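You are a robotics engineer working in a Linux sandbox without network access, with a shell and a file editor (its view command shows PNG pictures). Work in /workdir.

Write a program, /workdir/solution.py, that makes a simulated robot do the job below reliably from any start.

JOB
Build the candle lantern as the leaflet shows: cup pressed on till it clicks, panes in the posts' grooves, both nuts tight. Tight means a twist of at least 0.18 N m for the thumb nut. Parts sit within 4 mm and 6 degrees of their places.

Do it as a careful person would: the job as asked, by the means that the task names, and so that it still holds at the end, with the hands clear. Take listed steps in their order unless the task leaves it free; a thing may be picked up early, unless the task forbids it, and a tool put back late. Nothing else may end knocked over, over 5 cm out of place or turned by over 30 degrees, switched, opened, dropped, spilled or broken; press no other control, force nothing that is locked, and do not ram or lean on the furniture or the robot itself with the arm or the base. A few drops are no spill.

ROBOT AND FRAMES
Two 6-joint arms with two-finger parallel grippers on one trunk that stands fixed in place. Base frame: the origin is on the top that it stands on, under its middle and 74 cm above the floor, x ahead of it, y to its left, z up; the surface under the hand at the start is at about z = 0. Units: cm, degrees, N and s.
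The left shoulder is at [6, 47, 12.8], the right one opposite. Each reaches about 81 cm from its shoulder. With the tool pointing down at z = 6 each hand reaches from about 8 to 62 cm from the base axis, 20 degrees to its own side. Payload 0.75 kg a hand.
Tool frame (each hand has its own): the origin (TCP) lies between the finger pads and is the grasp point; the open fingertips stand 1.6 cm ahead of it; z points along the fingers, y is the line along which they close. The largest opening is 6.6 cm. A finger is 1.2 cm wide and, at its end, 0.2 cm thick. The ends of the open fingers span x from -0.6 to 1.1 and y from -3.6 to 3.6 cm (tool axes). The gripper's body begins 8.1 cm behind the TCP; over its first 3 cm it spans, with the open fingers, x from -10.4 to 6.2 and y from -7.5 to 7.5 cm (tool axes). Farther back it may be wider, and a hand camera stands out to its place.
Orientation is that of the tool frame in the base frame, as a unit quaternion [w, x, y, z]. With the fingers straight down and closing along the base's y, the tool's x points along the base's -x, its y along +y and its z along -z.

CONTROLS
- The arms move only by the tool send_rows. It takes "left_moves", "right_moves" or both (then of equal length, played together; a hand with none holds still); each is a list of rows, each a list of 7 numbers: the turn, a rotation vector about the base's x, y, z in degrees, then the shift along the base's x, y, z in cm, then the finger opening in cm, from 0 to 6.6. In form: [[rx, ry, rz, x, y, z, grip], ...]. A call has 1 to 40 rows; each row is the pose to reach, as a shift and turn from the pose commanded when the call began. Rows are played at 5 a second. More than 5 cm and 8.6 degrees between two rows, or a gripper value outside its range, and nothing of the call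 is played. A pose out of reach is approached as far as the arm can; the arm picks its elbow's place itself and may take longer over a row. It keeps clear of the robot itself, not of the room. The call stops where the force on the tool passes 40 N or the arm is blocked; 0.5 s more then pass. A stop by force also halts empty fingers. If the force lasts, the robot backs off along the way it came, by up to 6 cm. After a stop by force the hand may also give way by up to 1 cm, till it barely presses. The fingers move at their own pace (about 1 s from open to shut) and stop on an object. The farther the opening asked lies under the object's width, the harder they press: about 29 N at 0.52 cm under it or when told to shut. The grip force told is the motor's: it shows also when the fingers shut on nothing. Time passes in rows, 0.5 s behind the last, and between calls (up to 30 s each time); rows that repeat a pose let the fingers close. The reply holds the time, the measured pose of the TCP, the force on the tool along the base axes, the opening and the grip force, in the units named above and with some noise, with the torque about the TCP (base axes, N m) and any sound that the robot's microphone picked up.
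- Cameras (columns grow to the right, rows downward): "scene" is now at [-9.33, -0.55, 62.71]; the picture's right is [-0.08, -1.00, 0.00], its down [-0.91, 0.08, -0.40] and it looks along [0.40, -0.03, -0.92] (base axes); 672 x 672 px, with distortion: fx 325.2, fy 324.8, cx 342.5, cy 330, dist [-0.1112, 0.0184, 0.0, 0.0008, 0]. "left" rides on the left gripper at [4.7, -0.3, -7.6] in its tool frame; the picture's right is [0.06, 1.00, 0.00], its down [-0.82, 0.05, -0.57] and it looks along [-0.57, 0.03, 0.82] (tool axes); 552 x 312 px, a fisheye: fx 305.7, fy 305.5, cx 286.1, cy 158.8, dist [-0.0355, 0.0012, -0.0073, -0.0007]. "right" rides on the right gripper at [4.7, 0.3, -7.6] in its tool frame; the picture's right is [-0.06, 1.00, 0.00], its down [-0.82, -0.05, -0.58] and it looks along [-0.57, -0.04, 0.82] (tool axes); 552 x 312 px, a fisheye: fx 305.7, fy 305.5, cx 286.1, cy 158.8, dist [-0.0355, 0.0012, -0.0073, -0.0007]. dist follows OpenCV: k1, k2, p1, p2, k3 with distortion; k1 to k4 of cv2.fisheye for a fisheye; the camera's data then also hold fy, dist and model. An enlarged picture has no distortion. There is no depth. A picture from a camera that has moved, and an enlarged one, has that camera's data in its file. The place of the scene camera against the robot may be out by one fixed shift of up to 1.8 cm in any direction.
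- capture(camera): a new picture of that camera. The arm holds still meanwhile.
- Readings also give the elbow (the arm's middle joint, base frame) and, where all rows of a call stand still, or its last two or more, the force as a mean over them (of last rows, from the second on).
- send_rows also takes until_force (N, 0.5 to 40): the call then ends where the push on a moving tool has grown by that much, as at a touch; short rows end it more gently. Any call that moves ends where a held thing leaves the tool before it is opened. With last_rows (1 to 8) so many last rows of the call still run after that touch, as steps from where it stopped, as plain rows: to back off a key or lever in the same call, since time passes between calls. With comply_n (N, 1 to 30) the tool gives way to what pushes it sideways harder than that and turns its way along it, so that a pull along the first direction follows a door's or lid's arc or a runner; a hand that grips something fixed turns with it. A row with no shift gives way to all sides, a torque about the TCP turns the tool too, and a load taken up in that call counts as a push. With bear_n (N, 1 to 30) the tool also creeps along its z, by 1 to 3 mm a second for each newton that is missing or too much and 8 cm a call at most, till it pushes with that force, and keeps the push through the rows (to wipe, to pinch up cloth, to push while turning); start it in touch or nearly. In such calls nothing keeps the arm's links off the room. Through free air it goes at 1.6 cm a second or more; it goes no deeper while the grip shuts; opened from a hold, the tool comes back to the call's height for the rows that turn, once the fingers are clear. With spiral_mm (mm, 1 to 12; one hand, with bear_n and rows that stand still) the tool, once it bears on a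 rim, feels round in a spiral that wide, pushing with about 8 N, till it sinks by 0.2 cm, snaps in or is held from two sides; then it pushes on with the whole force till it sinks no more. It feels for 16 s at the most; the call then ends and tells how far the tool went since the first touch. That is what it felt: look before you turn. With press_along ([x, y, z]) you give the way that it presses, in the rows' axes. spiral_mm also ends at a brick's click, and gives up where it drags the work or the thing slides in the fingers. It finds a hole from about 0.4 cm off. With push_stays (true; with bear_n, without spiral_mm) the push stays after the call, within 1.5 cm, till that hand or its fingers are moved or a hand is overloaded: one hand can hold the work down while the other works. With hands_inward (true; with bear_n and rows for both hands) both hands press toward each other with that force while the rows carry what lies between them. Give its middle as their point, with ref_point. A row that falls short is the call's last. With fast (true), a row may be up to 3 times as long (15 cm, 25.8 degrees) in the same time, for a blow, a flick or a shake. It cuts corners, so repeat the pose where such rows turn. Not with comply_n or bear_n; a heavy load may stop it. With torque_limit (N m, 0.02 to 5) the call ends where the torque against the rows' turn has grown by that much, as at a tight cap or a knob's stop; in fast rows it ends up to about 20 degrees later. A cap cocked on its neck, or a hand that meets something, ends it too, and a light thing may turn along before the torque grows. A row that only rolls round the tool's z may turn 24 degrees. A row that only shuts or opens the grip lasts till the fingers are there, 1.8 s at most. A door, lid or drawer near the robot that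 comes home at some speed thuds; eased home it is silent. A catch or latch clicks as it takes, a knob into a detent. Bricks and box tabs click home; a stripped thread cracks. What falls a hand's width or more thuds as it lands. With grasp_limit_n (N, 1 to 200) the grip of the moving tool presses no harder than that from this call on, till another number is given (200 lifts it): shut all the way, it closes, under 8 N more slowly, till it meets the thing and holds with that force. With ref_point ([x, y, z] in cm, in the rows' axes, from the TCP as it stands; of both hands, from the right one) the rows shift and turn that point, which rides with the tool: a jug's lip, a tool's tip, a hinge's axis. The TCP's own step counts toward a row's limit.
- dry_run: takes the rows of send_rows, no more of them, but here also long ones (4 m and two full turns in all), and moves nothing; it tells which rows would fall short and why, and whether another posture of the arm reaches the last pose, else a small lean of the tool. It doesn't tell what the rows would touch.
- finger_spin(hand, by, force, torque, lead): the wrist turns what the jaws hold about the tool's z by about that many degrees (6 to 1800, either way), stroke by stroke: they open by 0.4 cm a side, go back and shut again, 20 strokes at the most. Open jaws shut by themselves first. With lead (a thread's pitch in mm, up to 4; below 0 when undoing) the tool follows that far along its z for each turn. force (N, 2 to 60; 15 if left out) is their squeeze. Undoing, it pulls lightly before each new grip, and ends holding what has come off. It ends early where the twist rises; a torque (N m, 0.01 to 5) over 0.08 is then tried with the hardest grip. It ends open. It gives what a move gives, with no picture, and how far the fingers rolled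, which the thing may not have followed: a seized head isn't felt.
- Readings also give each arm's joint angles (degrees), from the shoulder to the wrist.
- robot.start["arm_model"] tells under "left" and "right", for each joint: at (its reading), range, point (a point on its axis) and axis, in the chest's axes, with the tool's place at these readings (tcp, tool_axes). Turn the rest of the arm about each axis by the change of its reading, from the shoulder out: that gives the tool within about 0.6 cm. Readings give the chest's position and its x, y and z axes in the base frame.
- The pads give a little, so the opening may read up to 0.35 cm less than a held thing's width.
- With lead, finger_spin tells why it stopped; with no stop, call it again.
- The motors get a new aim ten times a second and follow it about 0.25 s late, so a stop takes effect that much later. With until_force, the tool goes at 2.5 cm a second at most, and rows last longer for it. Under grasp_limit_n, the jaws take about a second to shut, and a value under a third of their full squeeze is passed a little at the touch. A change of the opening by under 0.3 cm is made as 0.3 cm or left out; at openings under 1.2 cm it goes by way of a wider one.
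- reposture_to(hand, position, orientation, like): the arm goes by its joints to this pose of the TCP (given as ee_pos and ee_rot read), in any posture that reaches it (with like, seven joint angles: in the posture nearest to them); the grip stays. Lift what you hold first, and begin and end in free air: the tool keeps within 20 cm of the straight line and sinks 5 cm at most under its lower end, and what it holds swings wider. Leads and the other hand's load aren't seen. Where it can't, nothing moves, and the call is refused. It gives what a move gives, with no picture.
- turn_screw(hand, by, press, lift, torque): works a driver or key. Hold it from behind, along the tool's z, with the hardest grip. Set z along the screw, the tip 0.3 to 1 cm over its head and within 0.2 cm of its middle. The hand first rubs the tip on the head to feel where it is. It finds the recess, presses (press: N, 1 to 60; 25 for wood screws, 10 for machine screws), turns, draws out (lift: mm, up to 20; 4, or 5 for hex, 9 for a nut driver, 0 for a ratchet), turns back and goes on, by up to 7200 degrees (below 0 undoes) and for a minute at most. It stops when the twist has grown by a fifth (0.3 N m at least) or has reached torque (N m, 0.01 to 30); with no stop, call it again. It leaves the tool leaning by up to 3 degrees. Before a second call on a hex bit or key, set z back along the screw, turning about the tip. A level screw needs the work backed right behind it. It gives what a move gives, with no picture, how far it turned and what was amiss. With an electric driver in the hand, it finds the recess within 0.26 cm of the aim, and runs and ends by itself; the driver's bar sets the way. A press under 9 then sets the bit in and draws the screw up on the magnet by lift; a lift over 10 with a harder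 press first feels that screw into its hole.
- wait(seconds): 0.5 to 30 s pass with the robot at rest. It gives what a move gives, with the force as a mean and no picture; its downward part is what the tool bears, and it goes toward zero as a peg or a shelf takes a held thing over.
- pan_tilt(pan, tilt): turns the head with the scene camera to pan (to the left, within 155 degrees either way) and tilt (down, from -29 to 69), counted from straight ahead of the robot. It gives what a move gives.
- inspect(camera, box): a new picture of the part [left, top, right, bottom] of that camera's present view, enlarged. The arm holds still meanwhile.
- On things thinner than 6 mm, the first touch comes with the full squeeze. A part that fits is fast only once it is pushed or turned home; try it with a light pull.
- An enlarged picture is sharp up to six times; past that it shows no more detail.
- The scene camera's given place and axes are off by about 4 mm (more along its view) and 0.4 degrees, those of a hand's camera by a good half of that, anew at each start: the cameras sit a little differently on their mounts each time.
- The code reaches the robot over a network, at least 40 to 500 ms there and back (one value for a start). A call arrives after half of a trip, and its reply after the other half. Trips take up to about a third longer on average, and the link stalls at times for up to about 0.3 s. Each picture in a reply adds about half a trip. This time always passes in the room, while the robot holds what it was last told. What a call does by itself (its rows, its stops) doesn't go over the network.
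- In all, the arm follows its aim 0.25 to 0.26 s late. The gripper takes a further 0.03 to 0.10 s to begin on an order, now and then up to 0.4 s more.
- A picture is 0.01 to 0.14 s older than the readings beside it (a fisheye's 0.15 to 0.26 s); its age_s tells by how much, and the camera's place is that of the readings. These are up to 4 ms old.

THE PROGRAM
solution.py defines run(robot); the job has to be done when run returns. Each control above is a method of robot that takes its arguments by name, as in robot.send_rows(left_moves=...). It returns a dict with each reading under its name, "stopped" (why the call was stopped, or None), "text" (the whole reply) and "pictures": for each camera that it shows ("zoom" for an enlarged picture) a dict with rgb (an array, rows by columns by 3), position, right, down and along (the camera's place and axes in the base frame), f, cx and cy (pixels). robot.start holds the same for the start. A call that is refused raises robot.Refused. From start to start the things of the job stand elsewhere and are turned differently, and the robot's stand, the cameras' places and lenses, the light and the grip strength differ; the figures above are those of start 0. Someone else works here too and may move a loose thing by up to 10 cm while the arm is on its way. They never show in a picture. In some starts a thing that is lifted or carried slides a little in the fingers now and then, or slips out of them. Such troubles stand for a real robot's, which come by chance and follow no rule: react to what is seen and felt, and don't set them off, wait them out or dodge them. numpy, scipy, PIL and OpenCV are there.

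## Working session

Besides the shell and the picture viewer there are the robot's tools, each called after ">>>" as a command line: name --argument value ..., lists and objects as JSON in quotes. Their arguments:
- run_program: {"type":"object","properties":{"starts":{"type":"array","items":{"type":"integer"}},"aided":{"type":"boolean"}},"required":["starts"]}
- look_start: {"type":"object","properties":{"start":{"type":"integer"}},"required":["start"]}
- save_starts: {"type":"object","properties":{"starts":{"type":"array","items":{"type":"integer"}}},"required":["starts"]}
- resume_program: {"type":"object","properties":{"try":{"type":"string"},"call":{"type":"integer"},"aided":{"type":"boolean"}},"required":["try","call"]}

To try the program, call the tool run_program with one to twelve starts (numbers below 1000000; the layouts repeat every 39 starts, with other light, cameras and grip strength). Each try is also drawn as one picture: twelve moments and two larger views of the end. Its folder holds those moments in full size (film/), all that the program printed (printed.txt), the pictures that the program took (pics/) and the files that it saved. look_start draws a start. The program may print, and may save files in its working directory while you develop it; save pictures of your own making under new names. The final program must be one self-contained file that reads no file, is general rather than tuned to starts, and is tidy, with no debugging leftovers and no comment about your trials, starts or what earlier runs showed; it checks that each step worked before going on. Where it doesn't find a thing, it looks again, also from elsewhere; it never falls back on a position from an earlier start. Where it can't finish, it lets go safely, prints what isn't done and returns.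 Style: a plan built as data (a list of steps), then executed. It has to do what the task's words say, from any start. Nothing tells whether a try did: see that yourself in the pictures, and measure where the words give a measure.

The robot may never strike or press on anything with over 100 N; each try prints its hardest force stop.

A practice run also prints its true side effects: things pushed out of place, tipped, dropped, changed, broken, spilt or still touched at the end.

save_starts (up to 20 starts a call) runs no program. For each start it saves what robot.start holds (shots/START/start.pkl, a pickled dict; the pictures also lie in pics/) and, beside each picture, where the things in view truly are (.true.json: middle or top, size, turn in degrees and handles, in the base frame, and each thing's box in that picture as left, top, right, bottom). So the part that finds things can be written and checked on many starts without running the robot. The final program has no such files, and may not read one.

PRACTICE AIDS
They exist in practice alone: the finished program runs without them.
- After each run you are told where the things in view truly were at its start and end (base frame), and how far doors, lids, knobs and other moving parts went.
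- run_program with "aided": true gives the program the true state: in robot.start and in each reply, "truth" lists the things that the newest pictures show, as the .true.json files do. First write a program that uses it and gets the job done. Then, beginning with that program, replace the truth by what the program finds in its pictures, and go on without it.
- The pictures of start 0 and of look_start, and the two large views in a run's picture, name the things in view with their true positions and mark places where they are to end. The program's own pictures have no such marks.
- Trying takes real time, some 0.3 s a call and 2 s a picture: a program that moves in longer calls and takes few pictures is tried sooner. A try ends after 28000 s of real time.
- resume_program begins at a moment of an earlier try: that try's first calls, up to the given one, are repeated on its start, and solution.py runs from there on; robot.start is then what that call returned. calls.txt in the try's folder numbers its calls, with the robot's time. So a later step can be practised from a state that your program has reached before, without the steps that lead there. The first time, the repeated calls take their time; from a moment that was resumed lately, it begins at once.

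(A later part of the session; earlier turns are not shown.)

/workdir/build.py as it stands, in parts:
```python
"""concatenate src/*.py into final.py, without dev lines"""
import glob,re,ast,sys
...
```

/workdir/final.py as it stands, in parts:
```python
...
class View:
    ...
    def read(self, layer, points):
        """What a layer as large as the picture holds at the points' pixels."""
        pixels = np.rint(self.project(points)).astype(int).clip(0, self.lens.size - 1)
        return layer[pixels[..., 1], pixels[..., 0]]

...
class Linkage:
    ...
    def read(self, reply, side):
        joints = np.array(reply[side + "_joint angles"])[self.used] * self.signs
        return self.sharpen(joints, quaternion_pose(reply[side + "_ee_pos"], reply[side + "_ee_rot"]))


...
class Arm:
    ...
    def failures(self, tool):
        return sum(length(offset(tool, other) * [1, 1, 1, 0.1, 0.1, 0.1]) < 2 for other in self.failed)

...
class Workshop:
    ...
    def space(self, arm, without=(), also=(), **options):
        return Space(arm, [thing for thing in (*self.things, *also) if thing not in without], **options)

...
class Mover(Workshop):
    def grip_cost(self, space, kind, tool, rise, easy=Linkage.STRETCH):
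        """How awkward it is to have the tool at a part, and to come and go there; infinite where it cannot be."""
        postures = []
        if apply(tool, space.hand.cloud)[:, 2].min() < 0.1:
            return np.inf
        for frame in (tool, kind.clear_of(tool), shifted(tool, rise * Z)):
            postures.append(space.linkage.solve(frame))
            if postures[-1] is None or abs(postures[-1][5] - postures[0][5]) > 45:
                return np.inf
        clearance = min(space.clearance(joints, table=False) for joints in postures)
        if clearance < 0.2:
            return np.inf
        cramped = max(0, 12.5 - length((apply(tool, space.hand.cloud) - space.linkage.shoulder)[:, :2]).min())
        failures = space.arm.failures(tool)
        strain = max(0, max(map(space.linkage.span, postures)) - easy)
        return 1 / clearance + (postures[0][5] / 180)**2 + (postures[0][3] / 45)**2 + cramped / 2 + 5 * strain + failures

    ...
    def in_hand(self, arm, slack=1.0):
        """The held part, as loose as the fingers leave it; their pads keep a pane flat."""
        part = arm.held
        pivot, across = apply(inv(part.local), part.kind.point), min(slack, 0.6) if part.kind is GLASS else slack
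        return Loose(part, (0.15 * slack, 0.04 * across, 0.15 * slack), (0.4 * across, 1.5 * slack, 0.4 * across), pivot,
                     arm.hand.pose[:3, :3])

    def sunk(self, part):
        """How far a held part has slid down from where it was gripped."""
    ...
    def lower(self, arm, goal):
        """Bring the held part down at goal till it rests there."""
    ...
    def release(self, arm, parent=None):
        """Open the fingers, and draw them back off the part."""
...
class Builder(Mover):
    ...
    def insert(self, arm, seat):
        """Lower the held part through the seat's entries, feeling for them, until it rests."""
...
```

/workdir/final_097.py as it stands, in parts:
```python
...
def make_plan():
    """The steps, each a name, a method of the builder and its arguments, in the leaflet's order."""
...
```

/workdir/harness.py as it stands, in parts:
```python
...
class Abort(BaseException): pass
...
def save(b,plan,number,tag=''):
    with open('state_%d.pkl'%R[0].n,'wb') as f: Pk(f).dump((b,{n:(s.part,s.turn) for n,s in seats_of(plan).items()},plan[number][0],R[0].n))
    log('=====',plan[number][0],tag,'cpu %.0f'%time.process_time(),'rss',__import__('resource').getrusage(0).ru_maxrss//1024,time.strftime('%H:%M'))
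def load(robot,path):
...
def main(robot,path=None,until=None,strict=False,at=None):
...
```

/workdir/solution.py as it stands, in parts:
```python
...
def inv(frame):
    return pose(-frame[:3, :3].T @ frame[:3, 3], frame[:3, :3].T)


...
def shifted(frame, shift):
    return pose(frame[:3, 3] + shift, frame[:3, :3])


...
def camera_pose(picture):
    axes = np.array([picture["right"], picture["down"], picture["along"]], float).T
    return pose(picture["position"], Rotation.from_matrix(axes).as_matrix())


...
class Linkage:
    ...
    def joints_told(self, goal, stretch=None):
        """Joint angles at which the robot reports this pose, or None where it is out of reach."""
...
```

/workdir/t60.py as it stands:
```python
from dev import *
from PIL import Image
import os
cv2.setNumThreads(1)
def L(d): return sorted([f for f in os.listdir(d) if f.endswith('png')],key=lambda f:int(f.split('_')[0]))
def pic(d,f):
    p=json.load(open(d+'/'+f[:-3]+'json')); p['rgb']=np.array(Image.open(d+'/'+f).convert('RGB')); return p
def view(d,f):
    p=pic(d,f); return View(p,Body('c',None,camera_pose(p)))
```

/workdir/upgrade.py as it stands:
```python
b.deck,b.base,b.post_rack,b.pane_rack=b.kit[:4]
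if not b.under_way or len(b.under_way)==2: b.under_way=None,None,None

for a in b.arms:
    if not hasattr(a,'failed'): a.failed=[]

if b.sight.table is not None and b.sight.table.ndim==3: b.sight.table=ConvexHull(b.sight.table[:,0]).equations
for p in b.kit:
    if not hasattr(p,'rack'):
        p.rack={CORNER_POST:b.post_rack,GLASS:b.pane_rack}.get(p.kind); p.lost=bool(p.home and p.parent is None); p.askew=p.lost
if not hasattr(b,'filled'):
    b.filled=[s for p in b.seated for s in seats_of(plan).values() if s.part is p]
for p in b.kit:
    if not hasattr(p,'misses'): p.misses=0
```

>>> run_program --starts '[233,234,235,236,237,238]' --aided false

```text
start 233: the program ran to its end; ended at 958 s after 514 calls; force stops 0; side effects: none; picture: runs/097_start233/film.png
truly, at the start (base frame, cm): lantern base middle [33.0, 17.0, 9.5], turned -95.0 degrees; beeswax candle middle [14.1, 13.1, 3.5], turned 142.0 degrees; corner post middle [47.5, 45.4, 8.5], turned -90.0 degrees; glass pane middle [45.5, -9.4, 7.0], turned 0.0 degrees; corner post middle [47.5, 39.8, 8.5], turned 0.0 degrees; glass pane middle [45.5, -14.4, 7.0], turned 0.0 degrees; corner post middle [47.5, 34.2, 8.5], turned -90.0 degrees; glass pane middle [45.5, -19.6, 7.0], turned 0.0 degrees; corner post middle [47.5, 28.6, 8.5], turned 180.0 degrees; glass pane middle [45.5, -24.4, 7.0], turned 0.0 degrees; top frame middle [29.6, 41.2, 0.8], turned 99.0 degrees; copper hood middle [49.3, 6.3, 2.8], turned 45.0 degrees; strap handle middle [25.7, -24.5, 3.8], turned 155.0 degrees; candle cup middle [32.1, -10.2, 1.7], turned -4.0 degrees; thumb nut middle [25.5, -2.0, 0.8], turned -2.0 degrees; thumb nut middle [42.7, -31.6, 0.8], turned -177.0 degrees
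truly, at the end (base frame, cm): lantern base middle [33.0, 17.0, 9.5], turned -95.0 degrees; beeswax candle middle [14.1, 13.1, 3.5], turned 142.0 degrees; corner post middle [47.5, 45.4, 8.5], turned -90.0 degrees; glass pane middle [45.5, -9.4, 7.0], turned 0.0 degrees; corner post middle [47.5, 39.8, 8.5], turned 0.0 degrees; glass pane middle [45.5, -14.4, 7.0], turned 0.0 degrees; corner post middle [47.5, 34.2, 8.5], turned -90.0 degrees; glass pane middle [45.5, -19.6, 7.0], turned 0.0 degrees; corner post middle [47.5, 28.6, 8.5], turned 180.0 degrees; glass pane middle [45.5, -24.4, 7.0], turned 0.0 degrees; top frame middle [29.6, 41.2, 0.8], turned 99.0 degrees; copper hood middle [49.3, 6.3, 2.8], turned 45.0 degrees; strap handle middle [25.7, -24.5, 3.8], turned 155.0 degrees; candle cup middle [32.9, -14.4, 1.7], turned 0.0 degrees; thumb nut middle [25.5, -2.0, 0.8], turned -2.0 degrees; thumb nut middle [42.7, -31.6, 0.8], turned -177.0 degrees
press the cup on: the left hand does not reach
press the cup on: the left hand does not reach
press the cup on: the left hand does not reach
press the cup on: the left hand does not reach
press the cup on: the left hand does not reach
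press the cup on: the left hand does not reach
press the cup on: the left hand does not reach
press the cup on: the left hand does not reach
press the cup on: the left hand does not reach
press the cup on: the left hand does not reach
press the cup on: the left hand does not reach
press the cup on: the left hand does not reach
press the cup on: the cup is not where it was
press the cup on: the cup is not where it was
press the cup on: the left hand does not reach
not done: press the cup on; put the candle in; make room round the base; put post 1 in; put post 2 in; put post 3 in; put post 4 in; check the posts; slide pane 1 in; slide pane 2 in; slide pane 3 in; slide pane 4 in; check the panes; put the top frame on; put the hood in; put the strap on; check the top; set nut 1 on its rod; set nut 2 on its rod; run nut 1 down; run nut 2 down; check the nuts; tighten the nuts; check the lantern

start 234: the program ran to its end; ended at 1770 s after 995 calls; force stops 0; side effects: none; picture: runs/097_start234/film.png
truly, at the start (base frame, cm): lantern base middle [28.5, 0.4, 9.5], turned 5.0 degrees; beeswax candle middle [12.0, 5.4, 3.5], turned -111.0 degrees; corner post middle [37.5, 35.4, 8.5], turned -90.0 degrees; glass pane middle [35.5, -19.4, 7.0], turned 0.0 degrees; corner post middle [37.5, 29.8, 8.5], turned 0.0 degrees; glass pane middle [35.5, -24.4, 7.0], turned 0.0 degrees; corner post middle [37.5, 24.2, 8.5], turned -90.0 degrees; glass pane middle [35.5, -29.6, 7.0], turned 0.0 degrees; corner post middle [37.5, 18.6, 8.5], turned 180.0 degrees; glass pane middle [35.5, -34.4, 7.0], turned 0.0 degrees; top frame middle [9.3, 26.1, 0.8], turned 14.0 degrees; copper hood middle [6.6, -32.0, 2.8], turned 91.0 degrees; strap handle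 middle [24.4, -37.7, 3.8], turned -87.0 degrees; candle cup middle [26.2, 16.6, 1.7], turned 82.0 degrees; thumb nut middle [11.8, -4.2, 0.8], turned -74.0 degrees; thumb nut middle [22.3, -20.9, 0.8], turned -57.0 degrees
truly, at the end (base frame, cm): lantern base middle [18.3, -3.8, 9.5], turned 41.0 degrees; beeswax candle middle [18.3, -3.8, 7.1], turned -115.0 degrees; corner post middle [18.7, 3.0, 8.7], turned -139.0 degrees; glass pane middle [14.7, -7.0, 8.7], turned 132.0 degrees; corner post middle [17.9, -10.6, 8.7], turned 41.0 degrees; glass pane middle [21.4, -7.4, 8.7], turned 41.0 degrees; corner post middle [25.1, -4.2, 8.7], turned 131.0 degrees; glass pane middle [15.1, -0.3, 8.7], turned 42.0 degrees; corner post middle [11.5, -3.4, 8.7], turned -49.0 degrees; glass pane middle [21.9, -0.5, 8.7], turned 131.0 degrees; top frame middle [18.3, -3.8, 16.0], turned -139.0 degrees; copper hood middle [18.3, -3.9, 18.8], turned 41.0 degrees; strap handle middle [18.4, -3.8, 20.6], turned -139.0 degrees; candle cup middle [18.3, -3.8, 3.9], turned 108.0 degrees; thumb nut middle [12.0, -9.5, 17.9], turned -131.0 degrees; thumb nut middle [24.7, 1.8, 17.9], turned 82.0 degrees
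the lantern is built

start 235: the program ran to its end; ended at 1876 s after 1121 calls; force stops 0; side effects: none; picture: runs/097_start235/film.png
truly, at the start (base frame, cm): lantern base middle [33.3, 12.0, 9.5], turned -96.0 degrees; beeswax candle middle [19.1, 32.9, 3.5], turned 107.0 degrees; corner post middle [47.5, 45.4, 8.5], turned -90.0 degrees; glass pane middle [45.5, -9.4, 7.0], turned 0.0 degrees; corner post middle [47.5, 39.8, 8.5], turned 0.0 degrees; glass pane middle [45.5, -14.4, 7.0], turned 0.0 degrees; corner post middle [47.5, 34.2, 8.5], turned -90.0 degrees; glass pane middle [45.5, -19.6, 7.0], turned 0.0 degrees; corner post middle [47.5, 28.6, 8.5], turned 180.0 degrees; glass pane middle [45.5, -24.4, 7.0], turned 0.0 degrees; top frame middle [32.1, 40.2, 0.8], turned 88.0 degrees; copper hood middle [15.7, -1.1, 2.8], turned -1.0 degrees; strap handle middle [28.6, -32.2, 3.8], turned -136.0 degrees; candle cup middle [36.1, -6.9, 1.7], turned 132.0 degrees; thumb nut middle [53.5, -31.9, 0.8], turned 101.0 degrees; thumb nut middle [47.7, -37.5, 0.8], turned -11.0 degrees
truly, at the end (base frame, cm): lantern base middle [18.2, -7.2, 9.5], turned -159.0 degrees; beeswax candle middle [18.3, -7.2, 7.1], turned 40.0 degrees; corner post middle [21.0, -1.0, 8.7], turned -159.0 degrees; glass pane middle [13.8, -8.9, 8.7], turned 111.0 degrees; corner post middle [15.5, -13.5, 8.7], turned 21.0 degrees; glass pane middle [20.1, -11.7, 8.7], turned 21.0 degrees; corner post middle [12.1, -4.5, 8.7], turned -68.0 degrees; glass pane middle [16.6, -2.7, 8.7], turned 21.0 degrees; corner post middle [24.5, -10.0, 8.7], turned 111.0 degrees; glass pane middle [22.7, -5.4, 8.7], turned 111.0 degrees; top frame middle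 [18.3, -7.3, 16.0], turned 21.0 degrees; copper hood middle [18.1, -7.3, 18.8], turned 21.0 degrees; strap handle middle [18.3, -7.3, 20.6], turned -159.0 degrees; candle cup middle [18.2, -7.2, 3.9], turned 62.0 degrees; thumb nut middle [10.3, -10.3, 17.9], turned 15.0 degrees; thumb nut middle [26.2, -4.2, 17.9], turned 15.0 degrees
put the strap on: a move was cut short
the lantern is built

start 236: the program ran to its end; ended at 2153 s after 1043 calls; force stops 0; side effects: none; picture: runs/097_start236/film.png
truly, at the start (base frame, cm): lantern base middle [29.5, 9.0, 9.5], turned -1.0 degrees; beeswax candle middle [47.4, -20.9, 3.5], turned -68.0 degrees; corner post middle [42.5, 40.4, 8.5], turned -90.0 degrees; glass pane middle [40.5, -14.4, 7.0], turned 0.0 degrees; corner post middle [42.5, 34.8, 8.5], turned 0.0 degrees; glass pane middle [40.5, -19.4, 7.0], turned 0.0 degrees; corner post middle [42.5, 29.2, 8.5], turned -90.0 degrees; glass pane middle [40.5, -24.6, 7.0], turned 0.0 degrees; corner post middle [42.5, 23.6, 8.5], turned 180.0 degrees; glass pane middle [40.5, -29.4, 7.0], turned 0.0 degrees; top frame middle [18.1, 28.8, 0.8], turned 176.0 degrees; copper hood middle [28.1, -14.6, 2.8], turned 20.0 degrees; strap handle middle [37.3, -39.6, 3.8], turned 152.0 degrees; candle cup middle [6.9, -15.4, 1.7], turned 24.0 degrees; thumb nut middle [15.0, -32.3, 0.8], turned -18.0 degrees; thumb nut middle [22.1, -30.3, 0.8], turned -139.0 degrees
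truly, at the end (base frame, cm): lantern base middle [16.1, -5.5, 9.5], turned 43.0 degrees; beeswax candle middle [16.1, -5.6, 7.1], turned -130.0 degrees; corner post middle [22.9, -5.8, 8.7], turned 133.0 degrees; glass pane middle [12.6, -8.7, 8.7], turned 133.0 degrees; corner post middle [15.8, -12.3, 8.7], turned 43.0 degrees; glass pane middle [19.4, -9.0, 8.7], turned 43.0 degrees; corner post middle [9.3, -5.3, 8.7], turned -47.0 degrees; glass pane middle [12.9, -2.0, 8.7], turned 43.0 degrees; corner post middle [16.3, 1.3, 8.7], turned -137.0 degrees; glass pane middle [19.6, -2.3, 8.7], turned 133.0 degrees; top frame middle [16.1, -5.6, 16.0], turned 43.0 degrees; copper hood middle [16.2, -5.6, 18.8], turned -47.0 degrees; strap handle middle [16.0, -5.5, 20.6], turned -137.0 degrees; candle cup middle [16.1, -5.5, 3.9], turned 5.0 degrees; thumb nut middle [9.9, -11.3, 17.9], turned 148.0 degrees; thumb nut middle [22.3, 0.3, 17.9], turned 8.0 degrees
the lantern is built

start 237: the program ran to its end; ended at 2032 s after 1213 calls; force stops 0; side effects: none; picture: runs/097_start237/film.png
truly, at the start (base frame, cm): lantern base middle [37.8, 9.9, 9.5], turned -89.0 degrees; beeswax candle middle [20.2, 4.3, 3.5], turned 67.0 degrees; corner post middle [47.5, 45.4, 8.5], turned -90.0 degrees; glass pane middle [45.5, -9.4, 7.0], turned 0.0 degrees; corner post middle [47.5, 39.8, 8.5], turned 0.0 degrees; glass pane middle [45.5, -14.4, 7.0], turned 0.0 degrees; corner post middle [47.5, 34.2, 8.5], turned -90.0 degrees; glass pane middle [45.5, -19.6, 7.0], turned 0.0 degrees; corner post middle [47.5, 28.6, 8.5], turned 180.0 degrees; glass pane middle [45.5, -24.4, 7.0], turned 0.0 degrees; top frame middle [29.2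, 44.3, 0.8], turned -84.0 degrees; copper hood middle [18.1, -25.0, 2.8], turned -103.0 degrees; strap handle middle [31.9, -18.5, 3.8], turned 100.0 degrees; candle cup middle [55.4, 11.0, 1.7], turned -175.0 degrees; thumb nut middle [37.8, 23.3, 0.8], turned -63.0 degrees; thumb nut middle [24.2, -11.8, 0.8], turned -30.0 degrees
truly, at the end (base frame, cm): lantern base middle [17.0, -4.8, 9.5], turned -139.0 degrees; beeswax candle middle [17.1, -4.9, 7.1], turned 48.0 degrees; corner post middle [16.5, -11.6, 8.7], turned 41.0 degrees; glass pane middle [13.4, -8.0, 8.7], turned 131.0 degrees; corner post middle [17.5, 2.0, 8.7], turned -139.0 degrees; glass pane middle [20.1, -8.6, 8.7], turned 41.0 degrees; corner post middle [10.2, -4.4, 8.7], turned -49.0 degrees; glass pane middle [13.7, -1.2, 8.7], turned 41.0 degrees; corner post middle [23.8, -5.3, 8.7], turned 130.0 degrees; glass pane middle [20.6, -1.7, 8.7], turned 131.0 degrees; top frame middle [16.9, -4.8, 16.0], turned 41.0 degrees; copper hood middle [17.0, -4.8, 18.8], turned -49.0 degrees; strap handle middle [16.9, -4.8, 20.6], turned 41.0 degrees; candle cup middle [17.0, -4.8, 3.9], turned 117.0 degrees; thumb nut middle [10.6, -10.4, 17.9], turned 40.0 degrees; thumb nut middle [23.4, 0.7, 17.9], turned 155.0 degrees
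slide pane 1 in: a corner of the pane has caught
put the top frame on: a move was cut short
put the top frame on: no hand gets at the frame
put the top frame on: no hand gets at the frame
put the top frame on: no hand gets at the frame
the lantern is built

start 238: the program ran to its end; ended at 1945 s after 1202 calls; force stops 0; side effects: none; picture: runs/097_start238/film.png
truly, at the start (base frame, cm): lantern base middle [38.7, 10.0, 9.5], turned -90.0 degrees; beeswax candle middle [15.6, 2.0, 3.5], turned 65.0 degrees; corner post middle [47.5, 45.4, 8.5], turned -90.0 degrees; glass pane middle [45.5, -9.4, 7.0], turned 0.0 degrees; corner post middle [47.5, 39.8, 8.5], turned 0.0 degrees; glass pane middle [45.5, -14.4, 7.0], turned 0.0 degrees; corner post middle [47.5, 34.2, 8.5], turned -90.0 degrees; glass pane middle [45.5, -19.6, 7.0], turned 0.0 degrees; corner post middle [47.5, 28.6, 8.5], turned 180.0 degrees; glass pane middle [45.5, -24.4, 7.0], turned 0.0 degrees; top frame middle [24.0, 32.5, 0.8], turned -82.0 degrees; copper hood middle [15.5, -34.1, 2.8], turned -116.0 degrees; strap handle middle [36.9, -2.7, 3.8], turned 0.0 degrees; candle cup middle [32.5, -9.2, 1.7], turned -95.0 degrees; thumb nut middle [28.1, 17.6, 0.8], turned -47.0 degrees; thumb nut middle [26.1, -17.5, 0.8], turned 49.0 degrees
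truly, at the end (base frame, cm): lantern base middle [15.9, -8.6, 9.5], turned -141.0 degrees; beeswax candle middle [16.0, -8.6, 7.1], turned 44.0 degrees; corner post middle [16.6, -1.8, 8.7], turned -141.0 degrees; glass pane middle [12.2, -11.6, 8.7], turned 129.0 degrees; corner post middle [15.2, -15.3, 8.7], turned 39.0 degrees; glass pane middle [18.9, -12.2, 8.7], turned 39.0 degrees; corner post middle [9.1, -7.9, 8.7], turned -51.0 degrees; glass pane middle [12.8, -4.8, 8.7], turned 39.0 degrees; corner post middle [22.7, -9.2, 8.7], turned 129.0 degrees; glass pane middle [19.6, -5.5, 8.7], turned 129.0 degrees; top frame middle [15.9, -8.6, 16.0], turned -141.0 degrees; copper hood middle [15.9, -8.5, 18.8], turned -51.0 degrees; strap handle middle [15.9, -8.4, 20.6], turned 39.0 degrees; candle cup middle [15.9, -8.6, 3.9], turned -131.0 degrees; thumb nut middle [9.3, -13.9, 17.9], turned -96.0 degrees; thumb nut middle [22.5, -3.2, 17.9], turned 168.0 degrees
press the cup on: the right hand does not reach
press the cup on: the right hand does not reach
press the cup on: the right hand does not reach
press the cup on: the right hand does not reach
press the cup on: the right hand does not reach
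press the cup on: the right hand does not reach
press the cup on: the right hand does not reach
press the cup on: the right hand does not reach
press the cup on: the right hand does not reach
press the cup on: the right hand does not reach
press the cup on: the right hand does not reach
put the strap on: a move was cut short
put the strap on: a corner of the strap has caught
the lantern is built
```

```bash
cd /workdir; cmp solution.py final_097.py && echo "solution is the tested file"; ls runs/097_start233/pics | grep png | sort -n | tr '\n' ' ' | cut -c1-1800; echo; sed -n 1018,1047p solution.py; sed -n 900,930p solution.py; python3 - <<'E'
from PIL import Image
import os
d='runs/097_start233/pics/'
fs=sorted([f for f in os.listdir(d) if f.endswith('png')],key=lambda f:int(f.split('_')[0]))
fs=[f for f in fs if int(f.split('_')[0])>=48][:20]
print(fs)
W=Image.new('RGB',(5*380,4*300))
for k,f in enumerate(fs):
    im=Image.open(d+f).convert('RGB'); im.thumbnail((380,300)); W.paste(im,((k%5)*380,(k//5)*300))
W.save('/tmp/m233.png')
E
```

```text
solution is the tested file
000_left.png 000_right.png 000_scene.png 003_left.png 004_right.png 006_scene.png 007_scene.png 008_zoom.png 009_zoom.png 010_zoom.png 012_zoom.png 013_zoom.png 014_zoom.png 015_zoom.png 016_zoom.png 017_zoom.png 018_zoom.png 019_zoom.png 020_zoom.png 023_left.png 025_left.png 028_left.png 030_left.png 033_left.png 035_left.png 040_right.png 042_right.png 045_right.png 047_right.png 050_right.png 052_right.png 057_left.png 060_left.png 075_left.png 076_zoom.png 087_scene.png 089_left.png 090_zoom.png 107_left.png 110_left.png 120_left.png 121_zoom.png 129_scene.png 131_left.png 132_zoom.png 147_left.png 150_left.png 157_left.png 159_zoom.png 167_scene.png 169_left.png 170_zoom.png 186_left.png 189_left.png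 198_left.png 199_zoom.png 206_scene.png 208_left.png 209_zoom.png 224_left.png 227_left.png 235_left.png 236_zoom.png 244_scene.png 246_left.png 247_zoom.png 262_left.png 264_left.png 273_left.png 274_zoom.png 278_scene.png 280_left.png 281_zoom.png 295_left.png 298_left.png 306_left.png 307_zoom.png 311_scene.png 313_left.png 314_zoom.png 329_left.png 331_left.png 339_left.png 340_zoom.png 344_scene.png 346_left.png 347_zoom.png 361_left.png 364_left.png 371_left.png 372_zoom.png 376_scene.png 378_left.png 379_zoom.png 395_left.png 399_left.png 406_left.png 407_zoom.png 410_scene.png 412_left.png 413_zoom.png 425_left.png 428_left.png 437_left.png 438_zoom.png 441_scene.png 443_left.png 444_zoom.png 458_left.png 463_left.png 473_left.png 474_zoom.png 477_scene.png 479_left.png 480_zoom.png 493_left.png 497_scene.png 499_left.png 502_scene.png 503_zoom.png 504_zoom.png 505_zoom.png 506_zoom.png 507_zoom.png 508_zoom.png 509_zoom.png 510_zoom.png 512_left.png 516_left.png 525_left.png 526_zoom.png 537_scene.png 539_left.png 540_zoom.png 

    def failures(self, tool):
        return sum(length(offset(tool, other) * [1, 1, 1, 0.1, 0.1, 0.1]) < 2 for other in self.failed)

    def guarded(self, joints):
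        """The hand and the forearm, each a shape and a pose, as the robot reckons them to keep its arms apart."""
        return [(hand_shape(3.0), self.linkage.told(joints)), (self.limbs[1].shape, self.linkage.limb_poses(joints)[1])]

    def aims(self, path):
        """Aims that lead the joints along a path: they go to the middle of the joints' play, then ahead of the joints."""
        at, aims = self.joints, []
        self.way = np.zeros(6)
        for joints in (at, *path):
            self.way, at = (self.way + (joints - at) / 0.06).clip(-1, 1), joints
            aims.append(joints + self.play.lead(self.way))
        return aims

    def rows(self, aims, openings=None):
        origin = self.linkage.told(self.aim)
        return [[*np.roll(offset(self.linkage.told(aim), origin), 3).tolist(), opening]
                for aim, opening in zip(aims, openings or [self.opening] * len(aims))]

    def line(self, goal, start=None):
        """Joint angles along the straight way to goal, or None where a part of it is out of reach."""
        start = self.hand.pose if start is None else start
        step = offset(goal, start)
        count = int(max(length(step[:3]) / 1.5, length(step[3:]) / 5)) + 1
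        path = [self.linkage.solve(moved(start, step * k / count), self.linkage.STRETCH + 0.8)
                for k in range(1, count + 1)]
        return None if any(joints is None for joints in path) else path

    def joints_told(self, goal, stretch=None):
        """Joint angles at which the robot reports this pose, or None where it is out of reach."""
        wrist = goal[:3, 3] - goal[:3, 2] * self.lengths[2] - self.shoulder
        span, (upper, fore, _) = length(wrist), self.lengths
        if not 8 < span < (stretch or upper + fore):
            return None
        waist = np.degrees(np.arctan2(wrist[1], wrist[0]))
        slope = np.degrees(np.arctan2(length(wrist[:2]), wrist[2]))
        first = slope - np.degrees(np.arccos((upper**2 + span**2 - fore**2) / (2 * upper * span))) - self.bend
        second = slope + np.degrees(np.arccos((fore**2 + span**2 - upper**2) / (2 * fore * span)))
        rest = (rot(waist * Z) @ rot(second * Y)).T @ goal[:3, :3]
        wrist_angles = np.degrees([np.arctan2(rest[1, 2], rest[0, 2]), np.arccos(np.clip(rest[2, 2], -1, 1)),
                                   np.arctan2(rest[2, 1], -rest[2, 0])])
        return np.r_[waist, first, second - first, wrist_angles]

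    def allowed(self, joints, spare=4.0):
        return (joints is not None and np.all(joints > self.limits[:, 0] + spare)
                and np.all(joints < self.limits[:, 1] - spare) and abs(joints[3]) < 110 and joints[4] > 12)

    def solve(self, goal, stretch=STRETCH):
        """Joint angles that really put the tool at goal, or None."""
        joints = self.joints_told(goal)
        for _ in range(3):
            if joints is None:
                return None
            told = goal @ inv(self.real(joints)) @ self.told(joints)
            joints = self.joints_told(told)
        if joints is None or self.joints_told(told, stretch) is None:
            return None
        return joints if self.allowed(joints) else None

['050_right.png', '052_right.png', '057_left.png', '060_left.png', '075_left.png', '076_zoom.png', '087_scene.png', '089_left.png', '090_zoom.png', '107_left.png', '110_left.png', '120_left.png', '121_zoom.png', '129_scene.png', '131_left.png', '132_zoom.png', '147_left.png', '150_left.png', '157_left.png', '159_zoom.png']
```

View /tmp/m233.png

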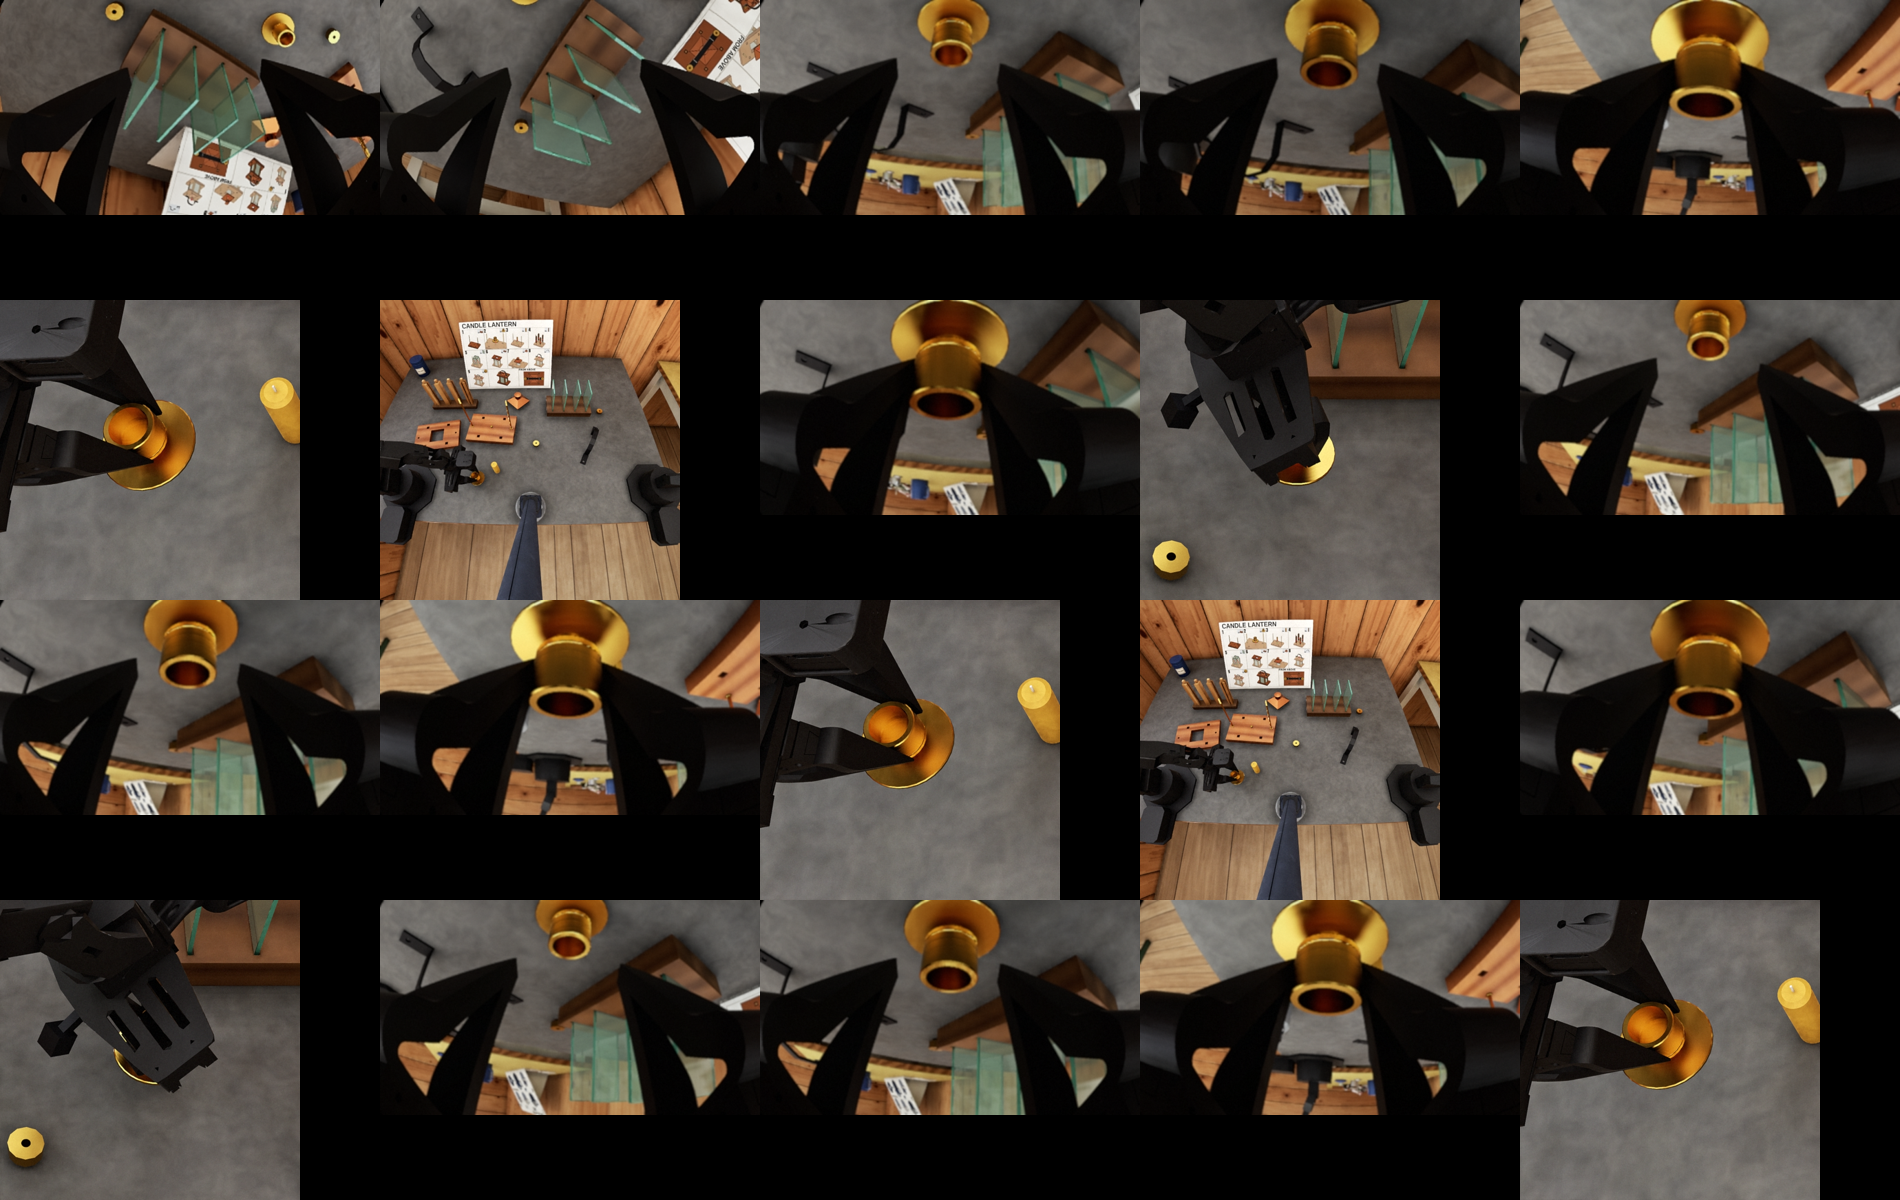

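View /workdir/runs/097_start233/film.png

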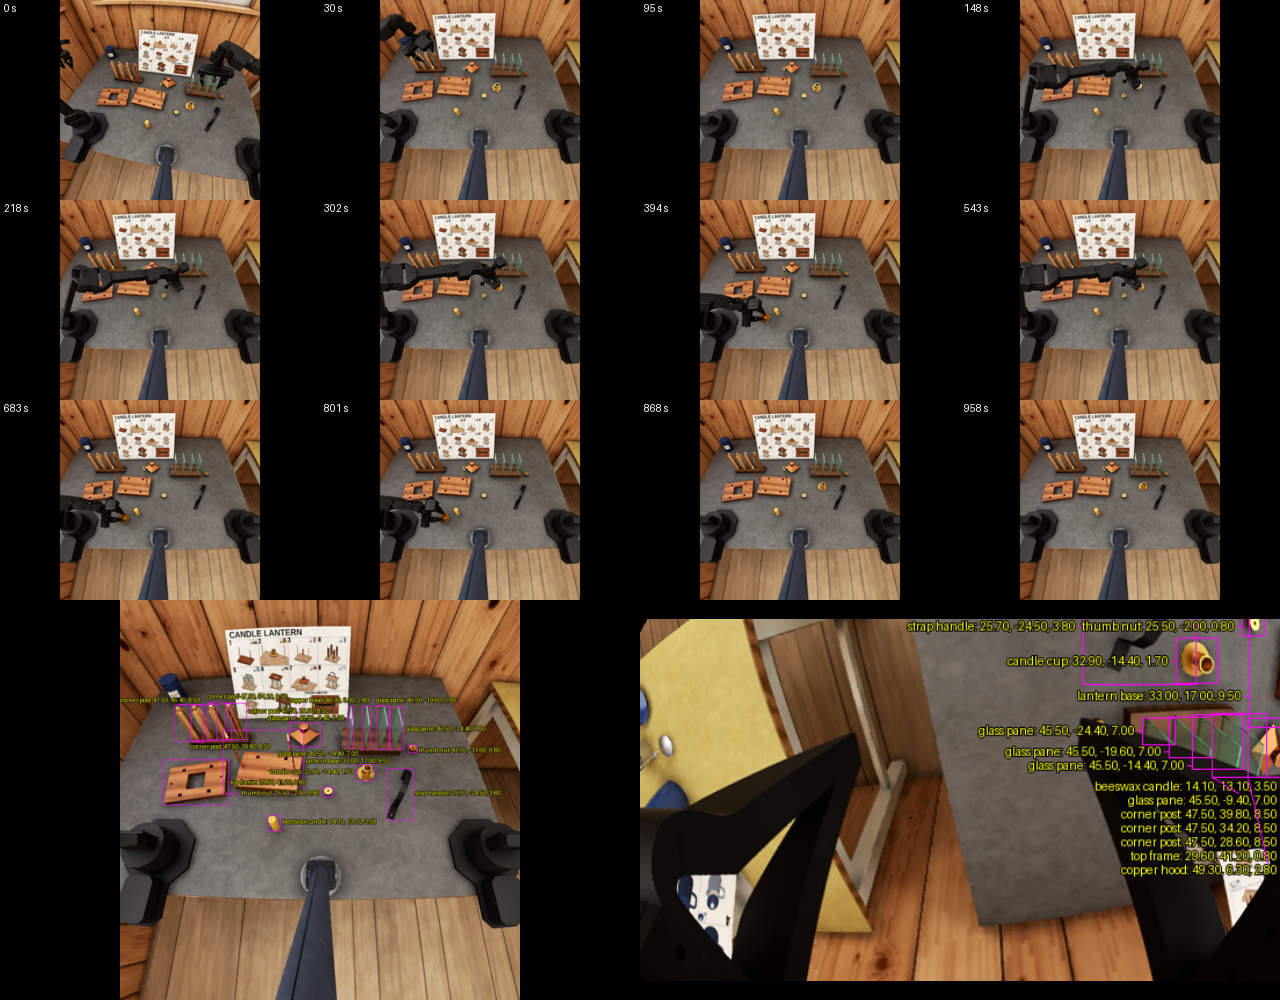

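```bash
cd /workdir && cat > t62.py <<'E'
import harness as H
from harness import *
from t60 import pic,L
b,plan,first=H.load(None,'082_start168/state_667.pkl')
print(b.left.linkage.limits.T)
for d,arm,fs in(('runs/097_start233/pics',b.left,['075_left.png','120_left.png','157_left.png','273_left.png']),('runs/097_start238/pics',b.right,[f for f in L('runs/097_start238/pics') if 'right' in f and 55<int(f.split('_')[0])<135])):
    for f in fs:
        T=camera_pose(pic(d,f))@inv(arm.mount)
        print(f,T[:3,3],*[arm.linkage.joints_told(shifted(T,-dz*Z)) for dz in(0,max(T[2,3]-3,0))])
E
timeout 60 python3 t62.py; grep -n "\.line(\|allowed(" solution.py
```

```text
[[-175. -104.    2. -175. -105. -175.]
 [ 175.   70.  178.  175.  126.  175.]]
075_left.png [10.2  19.96 10.32] [-77.1  -28.29 147.32 -10.84  31.08  22.57] [-77.1  -14.61 155.16 -31.66  10.66  44.47]
120_left.png [10.42 19.93  9.96] [-75.99 -27.24 147.13 -12.66  31.25  25.01] [-75.99 -14.26 154.49 -32.64  12.17  46.2 ]
157_left.png [10.38 20.03 10.2 ] [-75.99 -27.56 146.65 -12.24  32.52  25.05] [-75.99 -14.38 154.35 -30.93  12.82  44.98]
273_left.png [10.27 20.15  9.84] [-76.52 -27.42 147.29 -11.58  31.68  23.61] [-76.52 -14.68 154.57 -28.76  12.66  41.89]
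089_right.png [34.37 -2.06 12.57] [ 63.71  31.58  65.31 -16.51  76.8   60.83] [ 63.71  36.79  75.12 -18.18  62.46  65.59]
093_right.png [36.68 -2.21  9.65] [ 61.08  33.85  67.05 -15.94  71.08  59.99] [ 61.08  37.85  73.16 -17.21  61.38  63.14]
105_right.png [ 34.73 -25.67  14.94] [ 30.14  -2.7  109.49  12.64  66.98 -69.07] [ 30.14   8.25 121.52  16.63  44.71 -76.04]
125_right.png [ 35.19 -25.48  10.19] [ 30.77  -0.53 116.87  12.73  54.   -70.94] [ 30.77   7.31 123.11  15.98  40.35 -75.69]
129_right.png [26.7  14.79  6.58] [ 71.33  45.71  55.14   0.67  48.9  170.99] [ 71.33  47.89  58.05   0.73  43.81 170.91]
131_right.png [27.22 16.78  3.16] [ 71.45  52.79  48.61   0.69  47.51 171.08] [ 71.45  52.89  48.73   0.69  47.29 171.08]
124:            self.line(start, end, normal, weight=weight)
139:                self.line(low[i], low[j], normals[i], normals[-2], weight=weights[0])
141:                self.line(low[j], high[j], normals[i], normals[j], count > 8, weights[1])
143:                self.line(high[i], high[j], normals[i], normals[-1], weight=weights[2])
301:                shape.line(lip, lip + POST * Z, out, weight=0.7)
302:                shape.line(lip + POST * Z, 0.5 * out + side * across + POST * Z, Z)
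367:        shape.line(near, far, -Z, weight=2).line(far, far + [-0.67, 0, -4], -Z)
368:        shape.line(near + 0.05 * side * Y, near + [0.425, 1.45 * side, -2.5], -Z)
915:    def allowed(self, joints, spare=4.0):
929:        return joints if self.allowed(joints) else None
1135:        path = arm.line(goal)
1157:        path = arm.line(goal)
1271:        if (self.linkage.allowed(joints) and self.linkage.joints_told(tools[0], self.linkage.STRETCH) is not None
2153:            if (all(arm.linkage.allowed(arm.linkage.joints_told(tool, 57.5), 8) for tool in tools)
2645:            path = arm.line(shifted(arm.hand.pose, 2 * way))
```

```bash
cd /workdir && python3 - <<'E'
import glob
def sub(old,new):
    hits=[p for p in glob.glob('src/*.py') if old in open(p).read()]
    assert len(hits)==1,(old,hits)
    s=open(hits[0]).read(); assert s.count(old)==1; open(hits[0],'w').write(s.replace(old,new))
sub("        failures = space.arm.failures(tool)\n","        cramped += 2 * max(0, 17 - min(joints[4] for joints in postures))\n        failures = space.arm.failures(tool)\n")
sub("        part = arm.held\n        self.lower(arm, goal)\n        self.release(arm)\n","        part = arm.held\n        arm.failed.append(goal @ part.grip)\n        self.lower(arm, goal)\n        del arm.failed[-1:]\n        self.release(arm)\n")
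E
python3 build.py && cp final.py final_098.py && diff final_097.py final_098.py
cat > solution.py <<'E'
import sys; sys.path.insert(0,'/workdir')
def run(robot):
    import harness as H
    H.cv2.setNumThreads(1); H.LIMIT[:]=100,3
    P=H.Mover.put_down
    def put_down(s,arm,goal):
        P(s,arm,goal); print('put down at',H.fmt(goal),'joints',arm.joints); raise H.Abort()
    H.Mover.put_down=put_down
    H.main(robot,until='put the candle')
E
```

```text
3199 lines; long: []
1839a1840
>         cramped += 2 * max(0, 17 - min(joints[4] for joints in postures))
2004a2006
>         arm.failed.append(goal @ part.grip)
2005a2008
>         del arm.failed[-1:]
```

>>> run_program --starts '[233]' --aided true

```text
start 233: the program ran to its end; ended at 138 s after 69 calls; force stops 0; side effects: none; picture: runs/098_start233/film.png
truly, at the start (base frame, cm): lantern base middle [33.0, 17.0, 9.5], turned -95.0 degrees; beeswax candle middle [14.1, 13.1, 3.5], turned 142.0 degrees; corner post middle [47.5, 45.4, 8.5], turned -90.0 degrees; glass pane middle [45.5, -9.4, 7.0], turned 0.0 degrees; corner post middle [47.5, 39.8, 8.5], turned 0.0 degrees; glass pane middle [45.5, -14.4, 7.0], turned 0.0 degrees; corner post middle [47.5, 34.2, 8.5], turned -90.0 degrees; glass pane middle [45.5, -19.6, 7.0], turned 0.0 degrees; corner post middle [47.5, 28.6, 8.5], turned 180.0 degrees; glass pane middle [45.5, -24.4, 7.0], turned 0.0 degrees; top frame middle [29.6, 41.2, 0.8], turned 99.0 degrees; copper hood middle [49.3, 6.3, 2.8], turned 45.0 degrees; strap handle middle [25.7, -24.5, 3.8], turned 155.0 degrees; candle cup middle [32.1, -10.2, 1.7], turned -4.0 degrees; thumb nut middle [25.5, -2.0, 0.8], turned -2.0 degrees; thumb nut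 middle [42.7, -31.6, 0.8], turned -177.0 degrees
truly, at the end (base frame, cm): lantern base middle [33.0, 17.0, 9.5], turned -95.0 degrees; beeswax candle middle [14.1, 13.1, 3.5], turned 142.0 degrees; corner post middle [47.5, 45.4, 8.5], turned -90.0 degrees; glass pane middle [45.5, -9.4, 7.0], turned 0.0 degrees; corner post middle [47.5, 39.8, 8.5], turned 0.0 degrees; glass pane middle [45.5, -14.4, 7.0], turned 0.0 degrees; corner post middle [47.5, 34.2, 8.5], turned -90.0 degrees; glass pane middle [45.5, -19.6, 7.0], turned 0.0 degrees; corner post middle [47.5, 28.6, 8.5], turned 180.0 degrees; glass pane middle [45.5, -24.4, 7.0], turned 0.0 degrees; top frame middle [29.6, 41.2, 0.8], turned 99.0 degrees; copper hood middle [49.3, 6.3, 2.8], turned 45.0 degrees; strap handle middle [25.7, -24.5, 3.8], turned 155.0 degrees; candle cup middle [18.5, 23.9, 1.7], turned -155.0 degrees; thumb nut middle [25.5, -2.0, 0.8], turned -2.0 degrees; thumb nut middle [42.7, -31.6, 0.8], turned -177.0 degrees
put down at (18.00 24.00 0.00 y-150.0 l0.0) joints [-53.72  12.38 113.83  -9.25  81.97 161.24]
aborted: press the cup on
```

```bash
cd /workdir && cp final_097.py solution.py; tail -14 $(ls -d runs/098_start233)/log.txt | cut -c1-170
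```

```text
[43 78s]    map nut (25.08 -2.16 -0.00 y0.0 l0.0)
[43 78s]    map post (46.99 28.49 2.00 y-180.0 l0.0)
[43 78s]    map post (46.98 34.09 2.00 y-90.0 l0.0)
[43 78s]    map post (46.98 39.69 2.00 y0.0 l0.0)
[43 78s]    map post (46.98 45.29 2.00 y-90.0 l0.0)
[43 78s]    map pane (45.06 -24.67 0.50 y-0.0 l0.0)
[43 78s]    map pane (45.07 -19.67 0.50 y-0.0 l0.0)
[43 78s]    map pane (45.07 -14.67 0.50 y-0.0 l0.0)
[43 78s]    map pane (45.07 -9.67 0.50 y-0.0 l0.0)
[43 78s] SHIFT cup left 3.9 [ 32. -10.] [18. 24.]
[46 100s] look l OK cup 0.66/97 | hand [-0.   -0.    0.05 -0.12 -0.04 -0.  ] | cup [ 0.11 -0.05 -0.    0.    0.    0.  ] 0.1s
[49 104s] look l OK cup 0.71/136 | hand [0.01 0.01 0.   0.01 0.03 0.  ] | cup [-0.01 -0.02 -0.   -0.   -0.    0.  ] 0.2s
[58 120s] INHAND cup sunk 0.10 [ 0.11 -0.02 -0.1  -0.67 -0.11 -0.19] 0.65
[69 138s] look l OK cup 0.74/125 | hand [ 0.02 -0.01  0.02  0.   -0.04 -0.01] | cup [-0.19 -0.01 -0.   -0.    0.   -0.  ] 0.1s
```

```bash
cd /workdir && cp final_098.py solution.py && cd /tmp && python3 -c "
import importlib.util as u
s=u.spec_from_file_location('s','/workdir/solution.py'); m=u.module_from_spec(s); s.loader.exec_module(m); print(len(m.make_plan()),'steps; run:',callable(m.run))" && cd /workdir && diff final_097.py solution.py | grep -c '^>' && ! grep -nE "harness|pickle|truth|[^_a-z]open\(|log\(|spy\(" solution.py && echo self-contained
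```

```text
28 steps; run: True
3
self-contained
```

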